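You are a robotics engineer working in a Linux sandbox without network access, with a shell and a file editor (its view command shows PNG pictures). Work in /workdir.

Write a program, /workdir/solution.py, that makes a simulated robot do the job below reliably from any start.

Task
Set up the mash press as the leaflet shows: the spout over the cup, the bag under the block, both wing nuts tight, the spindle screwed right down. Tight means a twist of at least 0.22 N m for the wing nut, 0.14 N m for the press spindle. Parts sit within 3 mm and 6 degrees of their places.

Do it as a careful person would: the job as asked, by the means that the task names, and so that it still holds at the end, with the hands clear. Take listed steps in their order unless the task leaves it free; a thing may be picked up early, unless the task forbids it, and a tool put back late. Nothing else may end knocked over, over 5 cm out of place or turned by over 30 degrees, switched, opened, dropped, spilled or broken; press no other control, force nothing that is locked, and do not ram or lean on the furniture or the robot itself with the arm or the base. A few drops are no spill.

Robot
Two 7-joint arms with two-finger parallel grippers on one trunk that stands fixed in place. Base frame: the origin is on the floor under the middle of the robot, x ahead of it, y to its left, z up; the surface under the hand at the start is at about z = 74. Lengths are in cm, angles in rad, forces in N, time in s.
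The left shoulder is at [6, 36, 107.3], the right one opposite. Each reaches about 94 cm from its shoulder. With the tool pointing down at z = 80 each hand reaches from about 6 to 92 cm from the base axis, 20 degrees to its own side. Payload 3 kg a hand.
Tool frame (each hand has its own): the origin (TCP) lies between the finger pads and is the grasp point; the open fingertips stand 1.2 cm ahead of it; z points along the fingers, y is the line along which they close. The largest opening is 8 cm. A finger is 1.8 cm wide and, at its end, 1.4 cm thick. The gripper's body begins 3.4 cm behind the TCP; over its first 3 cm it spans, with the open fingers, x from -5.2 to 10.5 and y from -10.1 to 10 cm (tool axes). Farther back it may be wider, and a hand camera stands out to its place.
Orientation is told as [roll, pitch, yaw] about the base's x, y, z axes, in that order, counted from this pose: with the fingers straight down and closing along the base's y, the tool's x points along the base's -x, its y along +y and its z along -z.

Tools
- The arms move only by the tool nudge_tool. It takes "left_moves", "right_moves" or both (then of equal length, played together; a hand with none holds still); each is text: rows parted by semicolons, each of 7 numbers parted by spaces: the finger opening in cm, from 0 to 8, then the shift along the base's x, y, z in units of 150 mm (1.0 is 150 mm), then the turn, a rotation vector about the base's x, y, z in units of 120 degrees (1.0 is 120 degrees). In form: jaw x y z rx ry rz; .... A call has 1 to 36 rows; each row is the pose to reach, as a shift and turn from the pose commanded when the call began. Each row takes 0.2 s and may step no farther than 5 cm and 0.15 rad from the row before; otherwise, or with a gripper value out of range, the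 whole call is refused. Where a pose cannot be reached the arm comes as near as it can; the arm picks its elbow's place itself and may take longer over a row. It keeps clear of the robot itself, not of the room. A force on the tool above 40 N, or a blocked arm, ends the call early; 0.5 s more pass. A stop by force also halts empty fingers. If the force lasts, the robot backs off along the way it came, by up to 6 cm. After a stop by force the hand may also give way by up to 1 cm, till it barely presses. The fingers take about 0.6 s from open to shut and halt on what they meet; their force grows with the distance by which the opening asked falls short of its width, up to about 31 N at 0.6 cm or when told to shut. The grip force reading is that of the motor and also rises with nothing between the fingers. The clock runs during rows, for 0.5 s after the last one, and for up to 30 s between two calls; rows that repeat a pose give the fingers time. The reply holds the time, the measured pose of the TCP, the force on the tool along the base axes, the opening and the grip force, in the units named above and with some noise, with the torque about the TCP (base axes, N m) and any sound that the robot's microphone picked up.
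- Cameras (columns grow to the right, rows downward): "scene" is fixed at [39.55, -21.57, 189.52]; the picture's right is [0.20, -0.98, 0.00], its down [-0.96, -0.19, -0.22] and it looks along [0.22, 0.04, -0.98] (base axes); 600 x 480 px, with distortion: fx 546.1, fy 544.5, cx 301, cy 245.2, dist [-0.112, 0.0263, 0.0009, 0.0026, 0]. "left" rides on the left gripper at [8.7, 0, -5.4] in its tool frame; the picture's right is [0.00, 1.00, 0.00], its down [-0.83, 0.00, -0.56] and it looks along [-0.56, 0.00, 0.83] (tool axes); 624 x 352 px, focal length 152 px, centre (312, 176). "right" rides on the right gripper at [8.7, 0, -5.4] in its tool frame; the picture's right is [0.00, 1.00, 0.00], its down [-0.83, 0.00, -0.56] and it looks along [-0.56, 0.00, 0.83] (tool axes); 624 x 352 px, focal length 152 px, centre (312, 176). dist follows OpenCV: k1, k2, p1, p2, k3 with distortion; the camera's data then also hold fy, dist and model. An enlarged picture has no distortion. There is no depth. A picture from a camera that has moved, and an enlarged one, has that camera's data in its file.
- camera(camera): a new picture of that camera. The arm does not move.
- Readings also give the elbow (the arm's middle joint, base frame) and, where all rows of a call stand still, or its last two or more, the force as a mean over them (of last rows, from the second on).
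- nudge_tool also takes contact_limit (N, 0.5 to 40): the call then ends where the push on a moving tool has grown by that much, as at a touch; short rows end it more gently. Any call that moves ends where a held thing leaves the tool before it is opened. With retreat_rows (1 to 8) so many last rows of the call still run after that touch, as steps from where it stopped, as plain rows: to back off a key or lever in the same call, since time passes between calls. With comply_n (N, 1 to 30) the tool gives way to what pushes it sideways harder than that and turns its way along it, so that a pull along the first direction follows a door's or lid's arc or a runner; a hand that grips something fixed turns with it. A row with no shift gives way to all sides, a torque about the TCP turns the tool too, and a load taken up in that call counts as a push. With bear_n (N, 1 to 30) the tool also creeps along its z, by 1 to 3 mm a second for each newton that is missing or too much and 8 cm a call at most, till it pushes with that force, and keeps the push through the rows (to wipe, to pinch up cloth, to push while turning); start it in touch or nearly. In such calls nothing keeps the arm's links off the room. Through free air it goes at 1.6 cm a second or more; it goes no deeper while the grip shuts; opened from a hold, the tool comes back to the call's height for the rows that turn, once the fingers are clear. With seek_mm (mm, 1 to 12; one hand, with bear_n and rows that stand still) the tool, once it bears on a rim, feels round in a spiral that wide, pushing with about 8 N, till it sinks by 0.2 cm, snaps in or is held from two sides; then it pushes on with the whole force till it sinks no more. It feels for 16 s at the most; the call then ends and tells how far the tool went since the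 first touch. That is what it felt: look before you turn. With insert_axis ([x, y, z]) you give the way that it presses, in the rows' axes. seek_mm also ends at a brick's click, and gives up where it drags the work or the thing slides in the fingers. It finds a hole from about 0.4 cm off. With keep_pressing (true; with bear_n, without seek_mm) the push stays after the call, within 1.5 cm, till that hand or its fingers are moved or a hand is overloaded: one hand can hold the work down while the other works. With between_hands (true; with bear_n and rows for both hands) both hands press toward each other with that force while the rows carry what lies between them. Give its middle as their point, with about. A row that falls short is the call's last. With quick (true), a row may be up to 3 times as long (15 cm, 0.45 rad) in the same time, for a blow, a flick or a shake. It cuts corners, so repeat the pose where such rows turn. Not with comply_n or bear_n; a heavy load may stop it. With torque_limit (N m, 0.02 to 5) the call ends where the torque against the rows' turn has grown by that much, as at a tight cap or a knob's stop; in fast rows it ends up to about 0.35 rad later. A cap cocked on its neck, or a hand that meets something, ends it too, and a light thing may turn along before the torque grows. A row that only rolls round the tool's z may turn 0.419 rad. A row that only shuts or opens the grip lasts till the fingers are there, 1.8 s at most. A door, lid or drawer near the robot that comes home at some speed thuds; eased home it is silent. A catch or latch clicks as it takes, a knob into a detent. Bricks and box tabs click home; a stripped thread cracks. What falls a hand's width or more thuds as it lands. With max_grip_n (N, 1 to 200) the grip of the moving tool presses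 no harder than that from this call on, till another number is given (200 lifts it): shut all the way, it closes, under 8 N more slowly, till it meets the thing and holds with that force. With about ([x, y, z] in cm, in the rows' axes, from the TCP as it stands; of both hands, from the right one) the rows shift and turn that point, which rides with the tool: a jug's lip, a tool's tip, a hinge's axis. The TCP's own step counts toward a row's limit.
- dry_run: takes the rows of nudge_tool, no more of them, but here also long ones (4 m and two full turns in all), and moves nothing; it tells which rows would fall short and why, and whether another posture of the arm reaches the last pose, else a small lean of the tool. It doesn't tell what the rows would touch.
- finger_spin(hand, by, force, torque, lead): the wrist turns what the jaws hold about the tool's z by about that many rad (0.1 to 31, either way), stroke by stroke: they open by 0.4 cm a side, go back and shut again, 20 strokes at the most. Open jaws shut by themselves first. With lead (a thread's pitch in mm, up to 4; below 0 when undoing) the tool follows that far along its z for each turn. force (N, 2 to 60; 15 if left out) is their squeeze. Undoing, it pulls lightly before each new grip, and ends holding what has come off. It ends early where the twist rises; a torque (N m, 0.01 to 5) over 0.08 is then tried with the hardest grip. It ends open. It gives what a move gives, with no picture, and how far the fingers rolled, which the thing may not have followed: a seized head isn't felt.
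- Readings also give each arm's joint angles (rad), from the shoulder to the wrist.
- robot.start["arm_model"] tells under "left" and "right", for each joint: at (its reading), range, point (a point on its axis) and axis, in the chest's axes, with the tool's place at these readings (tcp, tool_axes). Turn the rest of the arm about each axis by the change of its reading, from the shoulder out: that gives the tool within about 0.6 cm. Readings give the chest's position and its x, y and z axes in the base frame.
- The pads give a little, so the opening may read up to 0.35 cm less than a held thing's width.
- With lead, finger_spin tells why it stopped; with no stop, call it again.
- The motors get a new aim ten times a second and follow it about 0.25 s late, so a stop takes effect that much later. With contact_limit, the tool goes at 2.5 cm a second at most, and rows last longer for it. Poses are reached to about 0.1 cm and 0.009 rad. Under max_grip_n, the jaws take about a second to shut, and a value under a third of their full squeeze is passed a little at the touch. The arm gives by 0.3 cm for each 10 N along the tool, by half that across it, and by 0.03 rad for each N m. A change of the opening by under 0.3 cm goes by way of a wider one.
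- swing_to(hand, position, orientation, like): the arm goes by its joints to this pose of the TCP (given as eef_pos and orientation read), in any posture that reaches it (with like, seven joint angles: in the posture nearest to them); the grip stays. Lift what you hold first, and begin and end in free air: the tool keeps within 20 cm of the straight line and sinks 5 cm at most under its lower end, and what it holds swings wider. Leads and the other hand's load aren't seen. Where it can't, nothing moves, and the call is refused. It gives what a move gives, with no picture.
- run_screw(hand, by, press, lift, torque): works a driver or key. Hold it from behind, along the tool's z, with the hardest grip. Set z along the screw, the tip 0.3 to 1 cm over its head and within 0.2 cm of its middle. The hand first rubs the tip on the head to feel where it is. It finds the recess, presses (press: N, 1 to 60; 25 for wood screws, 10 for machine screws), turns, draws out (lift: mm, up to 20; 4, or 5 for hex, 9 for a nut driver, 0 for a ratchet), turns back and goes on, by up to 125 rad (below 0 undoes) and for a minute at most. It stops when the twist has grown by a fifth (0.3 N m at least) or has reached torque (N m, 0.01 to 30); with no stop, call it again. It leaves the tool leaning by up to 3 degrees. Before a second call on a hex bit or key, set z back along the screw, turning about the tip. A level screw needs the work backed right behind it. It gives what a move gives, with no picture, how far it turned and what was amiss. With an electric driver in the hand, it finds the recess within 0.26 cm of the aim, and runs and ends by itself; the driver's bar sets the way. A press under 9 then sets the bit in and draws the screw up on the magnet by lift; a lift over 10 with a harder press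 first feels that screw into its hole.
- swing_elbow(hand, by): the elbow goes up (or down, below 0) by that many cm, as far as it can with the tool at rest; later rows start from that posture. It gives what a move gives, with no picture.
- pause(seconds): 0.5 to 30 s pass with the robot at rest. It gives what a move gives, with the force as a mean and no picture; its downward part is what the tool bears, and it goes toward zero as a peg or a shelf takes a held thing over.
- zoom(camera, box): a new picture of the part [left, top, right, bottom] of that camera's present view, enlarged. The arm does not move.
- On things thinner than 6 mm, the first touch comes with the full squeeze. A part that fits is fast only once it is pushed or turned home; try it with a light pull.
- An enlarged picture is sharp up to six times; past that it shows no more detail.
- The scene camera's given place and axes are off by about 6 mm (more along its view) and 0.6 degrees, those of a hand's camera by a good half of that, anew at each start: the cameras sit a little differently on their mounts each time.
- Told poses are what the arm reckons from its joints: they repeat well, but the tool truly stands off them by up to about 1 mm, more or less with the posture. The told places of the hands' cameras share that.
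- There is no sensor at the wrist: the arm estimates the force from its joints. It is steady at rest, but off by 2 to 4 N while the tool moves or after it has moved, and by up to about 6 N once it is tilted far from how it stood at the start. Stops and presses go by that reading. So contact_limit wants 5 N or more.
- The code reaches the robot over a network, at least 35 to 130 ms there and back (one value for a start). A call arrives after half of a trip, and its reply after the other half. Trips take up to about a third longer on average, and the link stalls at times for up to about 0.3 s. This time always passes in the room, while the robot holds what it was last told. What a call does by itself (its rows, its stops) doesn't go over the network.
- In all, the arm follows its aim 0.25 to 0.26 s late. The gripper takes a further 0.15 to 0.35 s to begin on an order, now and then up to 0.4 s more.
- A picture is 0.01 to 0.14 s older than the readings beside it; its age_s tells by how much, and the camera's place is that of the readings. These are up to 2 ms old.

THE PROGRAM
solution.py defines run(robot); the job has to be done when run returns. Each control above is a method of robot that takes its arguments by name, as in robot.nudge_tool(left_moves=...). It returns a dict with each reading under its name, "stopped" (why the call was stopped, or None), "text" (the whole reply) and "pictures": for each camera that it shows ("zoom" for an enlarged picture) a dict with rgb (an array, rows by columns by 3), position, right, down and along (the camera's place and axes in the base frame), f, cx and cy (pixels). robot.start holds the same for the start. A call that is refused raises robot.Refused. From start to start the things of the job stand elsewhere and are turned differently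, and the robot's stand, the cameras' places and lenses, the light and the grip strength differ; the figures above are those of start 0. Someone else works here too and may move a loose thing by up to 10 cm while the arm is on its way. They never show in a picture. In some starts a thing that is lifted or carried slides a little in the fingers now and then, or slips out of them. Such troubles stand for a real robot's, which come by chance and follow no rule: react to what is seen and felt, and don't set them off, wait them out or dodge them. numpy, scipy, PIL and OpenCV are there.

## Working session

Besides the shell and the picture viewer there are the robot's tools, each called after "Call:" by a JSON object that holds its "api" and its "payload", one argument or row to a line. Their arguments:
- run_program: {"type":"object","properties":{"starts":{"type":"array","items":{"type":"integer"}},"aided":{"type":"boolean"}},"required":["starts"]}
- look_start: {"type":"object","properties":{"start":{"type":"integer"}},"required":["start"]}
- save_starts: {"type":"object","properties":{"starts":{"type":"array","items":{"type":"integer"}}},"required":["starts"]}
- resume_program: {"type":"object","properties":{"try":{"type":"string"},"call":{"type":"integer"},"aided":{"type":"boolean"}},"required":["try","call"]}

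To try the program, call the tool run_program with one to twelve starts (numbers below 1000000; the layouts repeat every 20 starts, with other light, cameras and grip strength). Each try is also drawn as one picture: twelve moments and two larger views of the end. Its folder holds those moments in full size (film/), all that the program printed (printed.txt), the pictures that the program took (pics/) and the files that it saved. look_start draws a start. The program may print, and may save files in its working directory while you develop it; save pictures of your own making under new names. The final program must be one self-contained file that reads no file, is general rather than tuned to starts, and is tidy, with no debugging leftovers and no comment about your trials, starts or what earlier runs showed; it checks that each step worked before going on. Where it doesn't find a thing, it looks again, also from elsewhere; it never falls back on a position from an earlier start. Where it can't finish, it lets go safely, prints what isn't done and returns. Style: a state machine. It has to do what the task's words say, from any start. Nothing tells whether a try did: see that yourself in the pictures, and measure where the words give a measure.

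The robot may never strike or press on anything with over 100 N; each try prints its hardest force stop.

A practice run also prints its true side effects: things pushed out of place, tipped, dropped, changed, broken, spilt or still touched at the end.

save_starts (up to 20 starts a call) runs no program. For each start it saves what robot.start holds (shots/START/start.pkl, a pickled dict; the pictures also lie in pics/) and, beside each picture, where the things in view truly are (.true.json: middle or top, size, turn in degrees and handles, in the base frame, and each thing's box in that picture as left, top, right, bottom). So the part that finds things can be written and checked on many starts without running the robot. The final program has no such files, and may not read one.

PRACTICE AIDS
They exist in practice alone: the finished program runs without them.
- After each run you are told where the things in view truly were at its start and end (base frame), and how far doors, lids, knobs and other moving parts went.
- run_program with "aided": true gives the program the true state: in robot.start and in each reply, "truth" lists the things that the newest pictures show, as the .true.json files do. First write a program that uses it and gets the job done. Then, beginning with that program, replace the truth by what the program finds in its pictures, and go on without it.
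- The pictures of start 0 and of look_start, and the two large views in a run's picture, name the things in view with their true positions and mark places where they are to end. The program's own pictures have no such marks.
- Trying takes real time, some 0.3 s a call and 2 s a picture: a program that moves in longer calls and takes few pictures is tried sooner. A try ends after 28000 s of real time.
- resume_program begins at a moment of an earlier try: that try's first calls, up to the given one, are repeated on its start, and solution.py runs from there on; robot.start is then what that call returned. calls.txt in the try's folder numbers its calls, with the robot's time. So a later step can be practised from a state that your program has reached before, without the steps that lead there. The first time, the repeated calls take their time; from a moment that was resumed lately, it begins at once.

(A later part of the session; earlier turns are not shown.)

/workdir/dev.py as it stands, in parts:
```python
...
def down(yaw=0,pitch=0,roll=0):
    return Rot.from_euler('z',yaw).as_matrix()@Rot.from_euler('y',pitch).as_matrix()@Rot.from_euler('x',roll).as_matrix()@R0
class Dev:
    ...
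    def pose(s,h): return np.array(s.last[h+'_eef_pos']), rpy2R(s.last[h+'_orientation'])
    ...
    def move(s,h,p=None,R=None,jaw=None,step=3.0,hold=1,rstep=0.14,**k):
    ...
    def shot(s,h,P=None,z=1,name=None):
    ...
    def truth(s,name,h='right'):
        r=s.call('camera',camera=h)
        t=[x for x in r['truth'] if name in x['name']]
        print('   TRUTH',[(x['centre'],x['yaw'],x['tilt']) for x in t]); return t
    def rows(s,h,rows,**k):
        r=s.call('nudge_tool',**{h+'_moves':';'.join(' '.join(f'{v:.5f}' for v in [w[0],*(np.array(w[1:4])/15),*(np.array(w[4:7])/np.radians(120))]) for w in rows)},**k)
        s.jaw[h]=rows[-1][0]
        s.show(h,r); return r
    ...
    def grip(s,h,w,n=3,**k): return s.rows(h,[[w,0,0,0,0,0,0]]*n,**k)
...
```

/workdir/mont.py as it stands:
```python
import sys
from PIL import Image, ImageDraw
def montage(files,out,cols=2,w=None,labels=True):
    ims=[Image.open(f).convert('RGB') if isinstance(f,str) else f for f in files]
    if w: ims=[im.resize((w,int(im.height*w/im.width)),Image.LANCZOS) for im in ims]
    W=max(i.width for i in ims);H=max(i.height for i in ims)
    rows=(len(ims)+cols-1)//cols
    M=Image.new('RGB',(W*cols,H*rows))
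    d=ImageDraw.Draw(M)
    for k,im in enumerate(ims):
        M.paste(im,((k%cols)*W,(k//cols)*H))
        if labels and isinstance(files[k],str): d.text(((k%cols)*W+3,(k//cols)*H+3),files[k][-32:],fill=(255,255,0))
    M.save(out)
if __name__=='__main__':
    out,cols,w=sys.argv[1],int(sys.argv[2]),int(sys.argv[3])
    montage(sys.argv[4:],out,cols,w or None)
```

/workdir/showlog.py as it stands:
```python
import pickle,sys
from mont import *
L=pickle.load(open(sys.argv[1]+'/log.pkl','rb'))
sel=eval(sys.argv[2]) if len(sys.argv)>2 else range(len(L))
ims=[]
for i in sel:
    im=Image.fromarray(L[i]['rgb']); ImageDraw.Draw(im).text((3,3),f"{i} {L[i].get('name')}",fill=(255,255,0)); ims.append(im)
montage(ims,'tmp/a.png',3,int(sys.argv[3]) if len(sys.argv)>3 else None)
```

View /workdir/tmp/a.png

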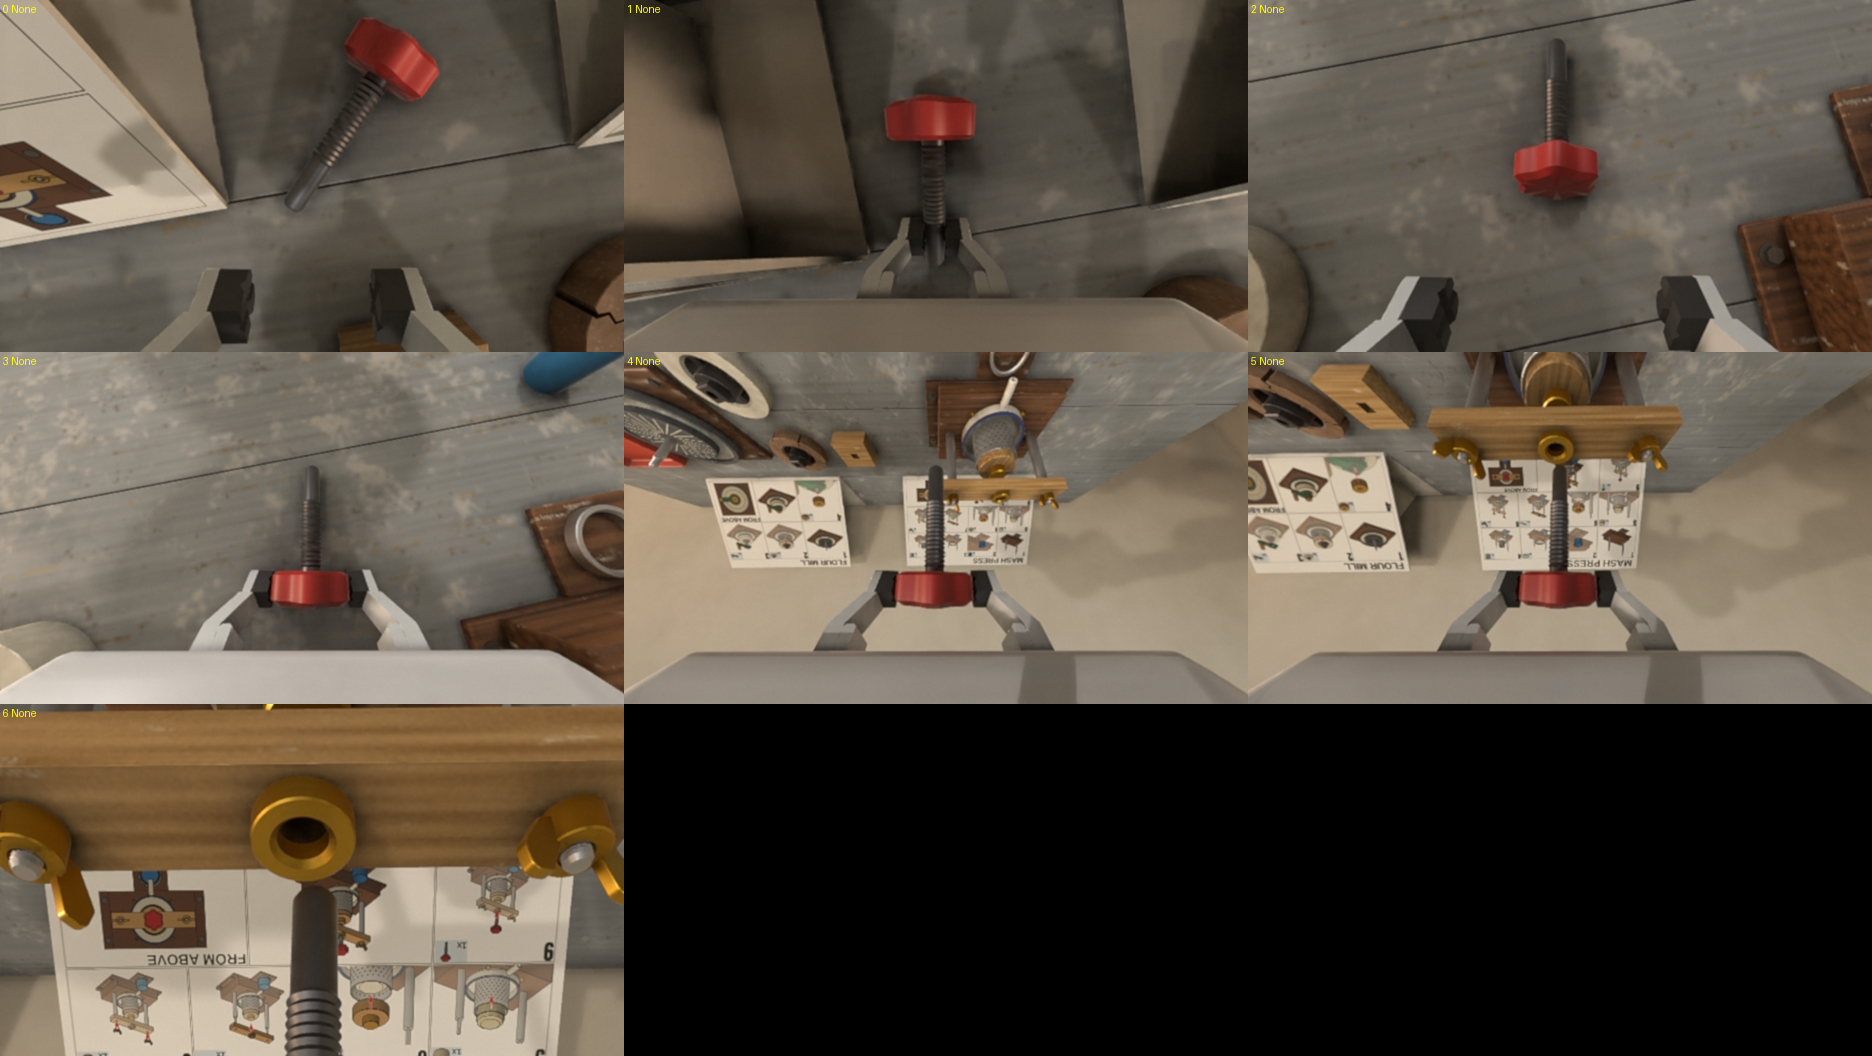

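View /workdir/runs/017_start0/film.png

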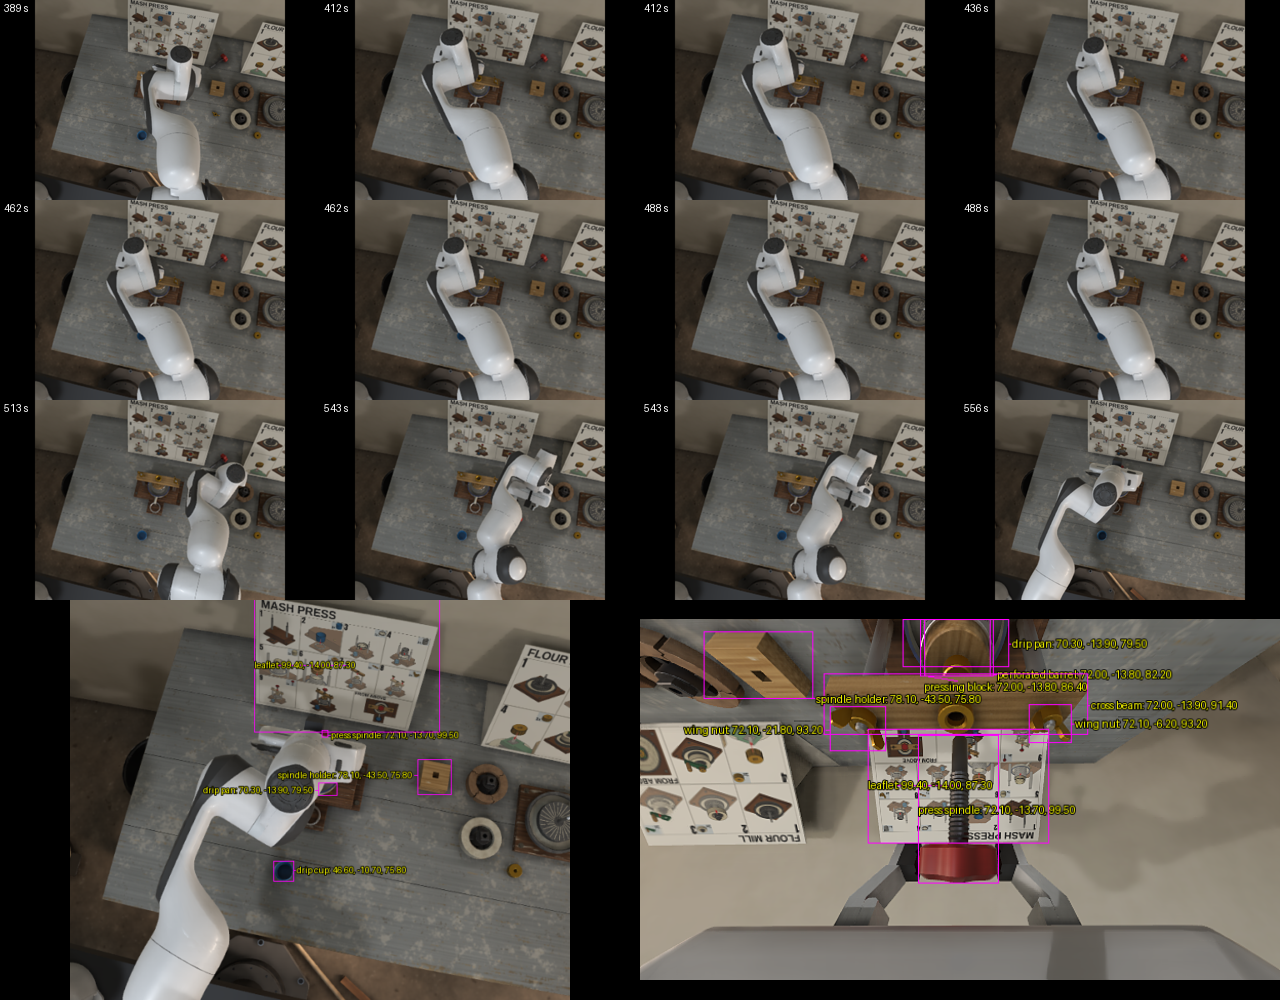

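```bash
cd /workdir
cat > solution.py <<'EOF'
import sys; sys.path.insert(0,'/workdir')
from dev import *
def run(robot):
    d=Dev(robot); H='right'
    d.last=robot.pause(seconds=0.5); d.jaw[H]=0
    C=np.array([72.1,-14.25])
    d.move(H,[*C,103],None,step=0.25); d.shot(H,[72.1,-14,94],3); d.truth('press spindle')
    d.move(H,[*C,96],None,step=0.25,contact_limit=6); d.shot(H,[72.1,-14,94],3); d.truth('press spindle')
    d.grip(H,7,1); d.shot(H,None,1); d.truth('press spindle')
    p,R=d.pose(H); d.move(H,p-6*R[:,2]); d.truth('press spindle')
    C=np.array([72.12,-14.1])
    d.move(H,[*C,106],down(1.5)); d.move(H,[*C,106],down(np.pi-0.01)); t=d.truth('press spindle')[0]; d.shot(H,[*C,98],3)
    d.move(H,[*C,t['centre'][2]+4.5],None,step=0.5); d.grip(H,0,1);  d.shot(H,[*C,98],3)
    for i in range(6):
        r=d.rows(H,[[0,0,0,-0.15*k/9,0,0,-np.pi*k/9] for k in range(1,10)],torque_limit=0.4)
        d.truth('press spindle')
        if r['stopped']: break
        r=d.rows(H,[[6,0,0,0,0,0,0]]+[[6,0,0,0,0,0,np.pi*k/8] for k in range(1,9)]+[[0,0,0,0,0,0,np.pi]])
    d.shot(H,None,1)
EOF
```

```text
(no output)
```

Call:
{"api": "resume_program", "payload": {
  "try": "017_start0",
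  "call": 287,
  "aided": true
}}

```text
start 0: the program ran to its end; ended at 621 s after 38 calls; force stops 0; side effects: mp spindle is still touched; picture: runs/018_start0/film.png
truly, at the start (base frame, cm): drip cup middle [55.3, -14.2, 75.8], turned -124.0 degrees; drip pan middle [48.5, 3.6, 75.0], turned -102.0 degrees; perforated barrel middle [73.6, 9.4, 77.3], turned -120.0 degrees; cassava mash bag middle [86.4, 17.8, 76.6], turned -116.0 degrees; pressing block middle [80.3, -33.4, 75.8], turned -52.0 degrees; cross beam middle [56.5, -31.0, 75.4], turned -66.0 degrees; wing nut middle [69.5, -30.9, 75.2], turned -88.0 degrees; wing nut middle [64.6, -44.7, 75.2], turned 72.0 degrees; press spindle middle [92.8, -42.0, 75.5], turned 46.0 degrees
truly, at the end (base frame, cm): drip cup middle [46.6, -10.7, 75.8], turned -129.0 degrees; drip pan middle [70.3, -13.9, 79.5], turned -91.0 degrees; perforated barrel middle [72.0, -13.8, 82.2], turned -120.0 degrees; pressing block middle [72.0, -13.8, 86.4], turned -11.0 degrees; cross beam middle [72.0, -13.9, 91.4], turned -90.0 degrees; wing nut middle [72.1, -21.8, 93.2], turned 31.0 degrees; wing nut middle [72.1, -6.2, 93.2], turned 70.0 degrees; press spindle middle [72.0, -13.9, 93.5], turned 85.0 degrees; leaflet middle [99.4, -14.0, 87.3], turned -90.0 degrees; spindle holder middle [78.1, -43.5, 75.8], turned -90.0 degrees
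05  0.     0.003] F=[1.1, 0.8, -0.6] T=[-0.15, 0.2, -0.14] w=6.96 g=0.0 stop=None pics=[]
right t=572.1 rt=2.6 p=[ 72.1  -14.04 106.07] err=[-0.02  0.06  0.07] rerr=[ 0.     0.004 -0.003] F=[0.1, 0.8, -0.3] T=[-0.04, 0.02, -0.05] w=6.96 g=0.1 stop=None pics=[]
   TRUTH [([72.0, -13.9, 94.4], 87.0, 0)]
zoom (352, 624, 3) 456.4 rt=0.7
right t=576.1 rt=2.5 p=[ 72.13 -14.06  98.84] err=[ 0.01  0.04 -0.06] rerr=[ 0.     0.    -0.001] F=[1.5, 0.6, 0.3] T=[0.05, 0.36, 0.15] w=6.96 g=0.0 stop=None pics=[]
right t=577.8 p=[72.13, -14.12, 98.84] o=[0.0, -0.004, 3.126] F=[-0.1, -0.3, 0.3] T=[0.09, 0.19, 0.09] w=4.87 g=31.1 stop=None []
zoom (352, 624, 3) 453.9 rt=1.0
right t=580.4 p=[72.02, -14.11, 98.68] o=[0.002, -0.005, -0.017] F=[-4.5, -1.4, -0.6] T=[0.17, 0.11, 0.0] w=4.87 g=31.1 stop=None []
   TRUTH [([72.0, -13.9, 94.3], -93.0, 0)]
right t=585.0 p=[72.17, -14.12, 98.64] o=[0.0, -0.005, 3.129] F=[-0.4, 1.3, -0.5] T=[-0.17, 0.04, 0.0] w=4.87 g=30.9 stop=None []
right t=587.4 p=[71.98, -14.11, 98.52] o=[0.002, -0.004, -0.017] F=[-4.3, 0.4, -0.7] T=[-0.04, 0.0, 0.09] w=4.87 g=31.1 stop=None []
   TRUTH [([72.0, -13.9, 94.1], 87.0, 0)]
right t=592.2 p=[72.18, -14.13, 98.55] o=[0.0, -0.003, 3.129] F=[0.2, 2.4, -1.3] T=[-0.3, 0.05, -0.03] w=4.87 g=30.6 stop=None []
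right t=594.8 p=[71.96, -14.12, 98.41] o=[0.002, -0.005, -0.017] F=[-6.4, -1.3, 2.5] T=[-0.11, 0.12, 0.1] w=4.87 g=30.3 stop=None []
   TRUTH [([72.0, -13.9, 94.0], -94.0, 0)]
right t=599.6 p=[72.14, -14.09, 98.38] o=[0.0, -0.007, 3.129] F=[0.9, 1.1, -0.5] T=[-0.13, 0.14, -0.07] w=4.87 g=30.7 stop=None []
right t=602.0 p=[71.99, -14.09, 98.27] o=[0.002, -0.005, -0.014] F=[-2.9, -0.6, -0.7] T=[-0.26, 0.15, 0.04] w=4.87 g=31.1 stop=None []
   TRUTH [([72.0, -13.9, 93.8], 86.0, 0)]
right t=606.8 p=[72.15, -14.1, 98.28] o=[0.0, -0.005, 3.127] F=[-1.0, 1.4, 1.6] T=[-0.22, 0.04, 0.1] w=4.87 g=30.9 stop=None []
right t=609.2 p=[71.99, -14.1, 98.13] o=[0.001, -0.007, -0.016] F=[-3.4, -1.2, 2.8] T=[0.12, 0.22, -0.01] w=4.87 g=30.8 stop=None []
   TRUTH [([72.0, -13.9, 93.7], -95.0, 0)]
right t=613.8 p=[72.15, -14.1, 98.12] o=[0.002, -0.002, 3.128] F=[-0.3, 1.1, 1.7] T=[-0.03, -0.05, -0.12] w=4.84 g=30.6 stop=None []
right t=616.2 p=[71.99, -14.1, 98.01] o=[0.003, -0.003, -0.016] F=[-3.6, 0.5, 2.7] T=[0.15, 0.1, 0.06] w=4.84 g=30.7 stop=None []
   TRUTH [([72.0, -13.9, 93.5], 85.0, 0)]
right t=621.0 p=[72.1, -14.12, 97.97] o=[0.0, -0.004, 3.133] F=[-0.2, 1.1, -1.5] T=[-0.03, 0.02, -0.03] w=4.84 g=30.9 stop=None []
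```

```bash
cd /workdir; head -10 runs/018_start0/printed.txt | cut -c1-200; python3 showlog.py runs/018_start0 "[0,1,2,3,4,5]"
cat > solution.py <<'EOF'
import sys; sys.path.insert(0,'/workdir')
from dev import *
def run(robot):
    d=Dev(robot); H='right'
    d.last=robot.pause(seconds=0.5); d.jaw[H]=0
    d.show=lambda h,r:None
    def st(r): 
        t=[x for x in robot.camera(camera=H)['truth']]
        print(r['time'],r['right_eef_pos'][2],round(np.degrees(r['right_orientation'][2])),r['right_ft_force'],r['right_ft_torque'][2],r['right_gripper_width'],(r['stopped'] or '')[:30],[(x['centre'][2],x['yaw']) for x in t if x['name'] in('press spindle','pressing block')])
    for i in range(30):
        r=d.rows(H,[[0,0,0,-0.15*k/9,0,0,-np.pi*k/9] for k in range(1,10)],torque_limit=0.4)
        st(r)
        if r['stopped']: break
        r=d.rows(H,[[6,0,0,0,0,0,0]]+[[6,0,0,0,0,0,np.pi*k/8] for k in range(1,9)]+[[0,0,0,0,0,0,np.pi]])
    d.shot(H,None,1)
    for i in range(12):
        st(d.rows(H,[[0,0,0,0,0,0,-0.06]]*3))
EOF
```

```text
right t=558.3 rt=1.4 p=[ 72.14 -14.31 103.09] err=[ 0.04 -0.06  0.09] rerr=[0. 0. 0.] F=[-0.3, -0.4, -2.3] T=[0.15, -0.01, 0.1] w=4.84 g=30.7 stop=None pics=[]
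zoom (352, 624, 3) 456.4 rt=0.8
   TRUTH [([72.2, -14.0, 98.6], 90.0, 1)]
right t=562.8 rt=5.5 p=[ 72.01 -14.13  98.87] err=[-0.09  0.12  2.87] rerr=[-0.004 -0.003 -0.001] F=[1.0, -0.9, 0.3] T=[-0.05, 0.02, -0.03] w=4.84 g=31.0 stop=stopped in row 19 (right hand): the force
zoom (352, 624, 3) 456.4 rt=0.8
   TRUTH [([72.0, -13.9, 94.4], 87.0, 0)]
right t=564.2 p=[72.03, -14.24, 98.86] o=[0.004, -0.649, -0.003] F=[0.0, -0.4, 0.2] T=[0.09, 0.01, -0.04] w=6.96 g=0.1 stop=None []
   TRUTH [([72.0, -13.9, 94.4], 87.0, 0)]
right t=565.6 rt=1.0 p=[ 68.47 -14.23 103.63] err=[ 0.07  0.02 -0.01] rerr=[ 0.002 -0.    -0.001] F=[0.1, -0.3, -1.1] T=[-0.1, 0.01, 0.01] w=6.96 g=0.0 stop=None pics=[]
   TRUTH [([72.0, -13.9, 94.4], 87.0, 0)]
```

View /workdir/tmp/a.png

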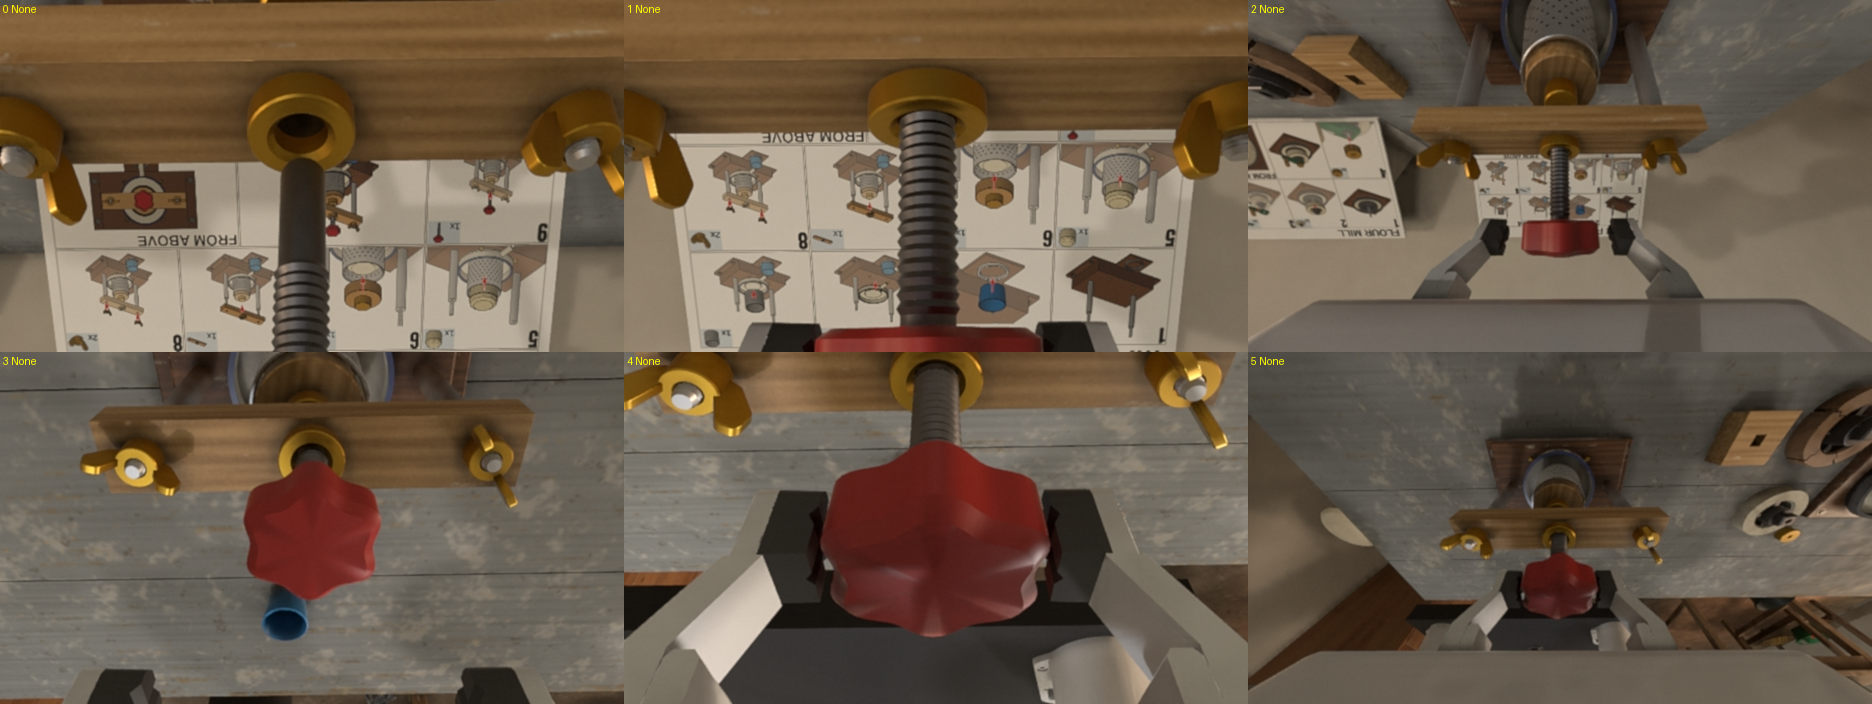

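Call:
{"api": "resume_program", "payload": {
  "try": "018_start0",
  "call": 325,
  "aided": true
}}

```text
start 0: the program ran to its end; ended at 649 s after 31 calls; force stops 0; side effects: mp spindle is still touched; picture: runs/019_start0/film.png
truly, at the start (base frame, cm): drip cup middle [55.3, -14.2, 75.8], turned -124.0 degrees; drip pan middle [48.5, 3.6, 75.0], turned -102.0 degrees; perforated barrel middle [73.6, 9.4, 77.3], turned -120.0 degrees; cassava mash bag middle [86.4, 17.8, 76.6], turned -116.0 degrees; pressing block middle [80.3, -33.4, 75.8], turned -52.0 degrees; cross beam middle [56.5, -31.0, 75.4], turned -66.0 degrees; wing nut middle [69.5, -30.9, 75.2], turned -88.0 degrees; wing nut middle [64.6, -44.7, 75.2], turned 72.0 degrees; press spindle middle [92.8, -42.0, 75.5], turned 46.0 degrees
truly, at the end (base frame, cm): drip cup middle [46.6, -10.7, 75.8], turned -129.0 degrees; drip pan middle [70.3, -13.9, 79.5], turned -91.0 degrees; perforated barrel middle [72.0, -13.8, 82.2], turned -120.0 degrees; pressing block middle [72.0, -13.8, 86.4], turned -11.0 degrees; cross beam middle [72.0, -13.9, 91.4], turned -90.0 degrees; wing nut middle [72.1, -21.8, 93.2], turned 31.0 degrees; wing nut middle [72.1, -6.2, 93.2], turned 70.0 degrees; press spindle middle [72.0, -13.9, 93.2], turned 90.0 degrees; leaflet middle [99.4, -14.0, 87.3], turned -90.0 degrees; spindle holder middle [78.1, -43.5, 75.8], turned -90.0 degrees
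624.6 97.8 -1 [-4.5, 0.3, 3.1] -0.08 4.84  [(86.4, -11.0), (93.4, -96.0)]
632.1 97.67 1 [-0.7, 1.4, 0.1] -0.1 4.87 stopped in row 9 (right hand): [(86.4, -11.0), (93.2, 91.0)]
633.5 97.67 0 [-0.6, -0.9, 0.3] 0.8 4.87  [(86.4, -11.0), (93.2, 90.0)]
634.8 97.67 -4 [2.6, 0.4, 0.2] 0.56 4.87  [(86.4, -11.0), (93.2, 90.0)]
636.0 97.67 -8 [-0.5, -0.7, -0.8] 0.6 4.84  [(86.4, -11.0), (93.2, 90.0)]
637.4 97.67 -11 [2.8, -0.2, -0.7] 0.24 4.76  [(86.4, -11.0), (93.2, 90.0)]
638.6 97.69 -15 [1.6, -0.8, -2.1] 0.05 4.7  [(86.4, -11.0), (93.2, 90.0)]
640.5 97.69 -19 [0.1, 0.1, -0.6] 0.03 4.61  [(86.4, -11.0), (93.2, 90.0)]
641.7 97.67 -22 [4.3, -1.1, -1.0] -0.16 4.47  [(86.4, -11.0), (93.2, 90.0)]
643.5 97.69 -26 [-0.3, -2.0, -0.6] -0.19 4.35  [(86.4, -11.0), (93.2, 90.0)]
644.9 97.69 -29 [0.1, -0.2, -0.6] 0.02 4.26  [(86.4, -11.0), (93.2, 90.0)]
646.1 97.67 -31 [-2.0, 0.2, -0.2] 0.79 4.23  [(86.4, -11.0), (93.2, 90.0)]
647.5 97.68 -34 [-0.4, 0.9, -1.0] 1.01 4.32  [(86.4, -11.0), (93.2, 90.0)]
648.9 97.68 -37 [-0.1, -0.3, 0.6] 1.15 4.44  [(86.4, -11.0), (93.2, 90.0)]
```

```bash
cd /workdir
mkdir -p src; cat > src/00_head.py <<'EOF'
"""Sets up the mash press: cup, pan, barrel, bag, block, beam, two wing nuts, spindle.

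The hand cameras find the parts by colour and outline. The right hand builds the press; a part
that it cannot take directly is first set down nearer by either hand. Lengths are in cm, angles
in rad, forces in N, torques in N m. Poses are 4 x 4 matrices in the base frame.
"""
from dataclasses import dataclass, field
from itertools import product

import cv2
import numpy as np
from scipy import ndimage
from scipy.optimize import least_squares
from scipy.spatial.transform import Rotation

TABLE = 74.0
PI = np.pi
UP = np.array([0.0, 0.0, 1.0])


EOF
cat > src/10_geometry.py <<'EOF'
# ------------------------------------------------------------------------------------ geometry

def pose(x=0.0, y=0.0, z=0.0, turn=(0.0, 0.0, 0.0)):
    """A pose from a place and a rotation vector."""
    matrix = np.eye(4)
    matrix[:3, :3] = cv2.Rodrigues(np.array(turn, float))[0]
    matrix[:3, 3] = x, y, z
    return matrix


def yawed(yaw, x=0.0, y=0.0, z=0.0):
    return pose(x, y, z, (0.0, 0.0, yaw))


def inverse(matrix):
    return np.linalg.inv(matrix)


def carry(matrix, points):
    return np.asarray(points) @ matrix[:3, :3].T + matrix[:3, 3]


def unit(vectors):
    return vectors / (np.linalg.norm(vectors, axis=-1, keepdims=True) + 1e-9)


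def wrap(angle, period=2 * PI):
    return (angle + period / 2) % period - period / 2


def yaw_of(matrix):
    return np.arctan2(matrix[1, 0], matrix[0, 0])


def tilt_of(matrix):
    return np.arccos(np.clip(matrix[2, 2], -1, 1))


FINGERS_DOWN = np.diag([-1.0, 1.0, -1.0, 1.0])


def tool_pose(stance):
    """A stance is (x, y, z, yaw, roll, pitch); its yaw is not wrapped, as the wrist is not."""
    x, y, z, yaw, roll, pitch = stance
    return yawed(yaw, x, y, z) @ pose(turn=(roll, pitch, 0.0)) @ FINGERS_DOWN


def stance_of(tool, near_yaw):
    """The stance of a tool pose, with the yaw that lies nearest to near_yaw."""
    x, y, z, w = Rotation.from_matrix((tool @ FINGERS_DOWN)[:3, :3]).as_quat()
    yaw = near_yaw + wrap(2 * np.arctan2(z, w) - near_yaw)
    lean = Rotation.from_matrix((yawed(-yaw) @ tool @ FINGERS_DOWN)[:3, :3]).as_rotvec()
    return np.array([*tool[:3, 3], yaw, lean[0], lean[1]])


def shifted(stance, shift):
    return stance + np.r_[shift, 0.0, 0.0, 0.0]


def spaced(low, high, step):
    return np.linspace(low, high, max(2, int(np.ceil(abs(high - low) / step)) + 1))


def centred(low, high, step):
    """Middles of equal pieces of a stretch, none longer than step."""
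    ends = spaced(low, high, step)
    return (ends[1:] + ends[:-1]) / 2


def overshoot(excess):
    """Signed distance from the amounts by which a point lies outside each pair of faces."""
    outside = np.sqrt(sum(np.maximum(e, 0) ** 2 for e in excess))
    return outside + np.minimum(np.maximum.reduce(excess), 0)


EOF
cat > src/40_arm.py <<'EOF'
# ---------------------------------------------------------------------------------------- arms

class Hand:
    """One arm with its gripper and camera."""

    def __init__(self, link, side):
        self.link, self.side = link, side
        self.sign = 1 if side == "right" else -1
        model = link.robot.start["arm_model"][side]
        self.shoulder = np.array(model["point"][0]) + link.reply["chest position"]
        self.jaw = min(8.0, self.width)
        self.mount = np.eye(4)
        self.white = None

    def reading(self, name):
        return np.array(self.link.reply[f"{self.side}_{name}"], float)

    @property
    def width(self):
        return float(self.reading("gripper_width"))

    @property
    def tool(self):
        matrix = np.eye(4)
        matrix[:3, :3] = Rotation.from_euler("xyz", self.reading("orientation")).as_matrix()
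        matrix[:3, 3] = self.reading("eef_pos")
        return matrix @ FINGERS_DOWN

    @property
    def stance(self):
        tool = self.tool
        wrist = self.reading("joint angles")[6]
        return stance_of(tool, self.bearing(tool) - self.sign * wrist)

    def bearing(self, tool):
        return np.arctan2(*(tool[:3, 3] - self.shoulder)[1::-1])

    def play(self, stances, jaws=None, **options):
        """Sends the stances as rows, in as many calls as it takes; tells why it stopped early."""
        jaws = jaws or [self.jaw] * len(stances)
        start = self.tool
        for first in range(0, len(stances), 36):
            rows = []
            for stance, jaw in zip(stances[first:first + 36], jaws[first:first + 36]):
                goal = tool_pose(stance)
                turn = Rotation.from_matrix(goal[:3, :3] @ start[:3, :3].T).as_rotvec()
                row = [jaw, *(goal - start)[:3, 3] / 15.0, *turn / np.radians(120)]
                rows.append(" ".join(f"{value:.5f}" for value in row))
                self.jaw = jaw
            reply = self.link.call("nudge_tool", **{f"{self.side}_moves": ";".join(rows)}, **options)
            if reply["stopped"]:
                return reply["stopped"]
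            start = self.tool
        return None

    def move(self, *stances, step=4.0, **options):
        """Goes through the stances in straight lines."""
        rows, here = [], self.stance
        for goal in stances:
            change = goal - here
            turn = abs(change[3]) + np.linalg.norm(change[4:])
            count = int(np.ceil(max(np.linalg.norm(change[:3]) / step, turn / 0.13, 1)))
            rows += [here + change * k / count for k in range(1, count + 1)]
            here = goal
        return self.play(rows + [here], **options)


class Link:
    """The robot and its newest readings."""

    def __init__(self, robot):
        self.robot, self.reply = robot, robot.start

    def call(self, control, **arguments):
        self.reply = getattr(self.robot, control)(**arguments)
        return self.reply


EOF
cat > solution.py <<'EOF'
import pickle
for f in ('00_head','10_geometry','40_arm'): exec(open(f'/workdir/src/{f}.py').read())
SURVEY={'left':[(50,14,106,0,0,0.25),(72,8,106,-0.3,0,0.0),(64,14,106,-1.57,0,0.1),(66,10,106,-3.0,0,0.2)],
 'right':[(50,-32,106,0,0,0.25),(76,-46,106,0,0,0),(74,-18,106,0.3,0,0.1),(64,-28,106,1.57,0,0),(72,-38,106,3.0,0,0.15),(62,-22,106,-1.3,0,0)]}
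PARK={'left':(34,48,112,0,0,0),'right':(34,-52,112,0,0,0)}
def run(robot):
    link=Link(robot); H={s:Hand(link,s) for s in('left','right')}; log=[]
    H['right'].move(np.array(PARK['right'],float))
    for s in ('left','right'):
        h=H[s]
        for st in SURVEY[s]:
            stop=h.move(np.array(st,float),step=4.8)
            r=robot.zoom(camera=s,box=[117,0,507,220])
            log.append(dict(r['pictures']['zoom'],hand=s,tool=h.tool,width=h.width,truth=r.get('truth'),q=h.reading('joint angles'),elbow=h.reading('elbow')))
            if stop or np.abs(h.stance-st).max()>0.3: print(s,st,stop,h.stance)
        if s=='left': h.move(np.array(PARK[s],float),step=4.8)
    pickle.dump(log,open('log.pkl','wb'))
EOF
```

```text
(no output)
```

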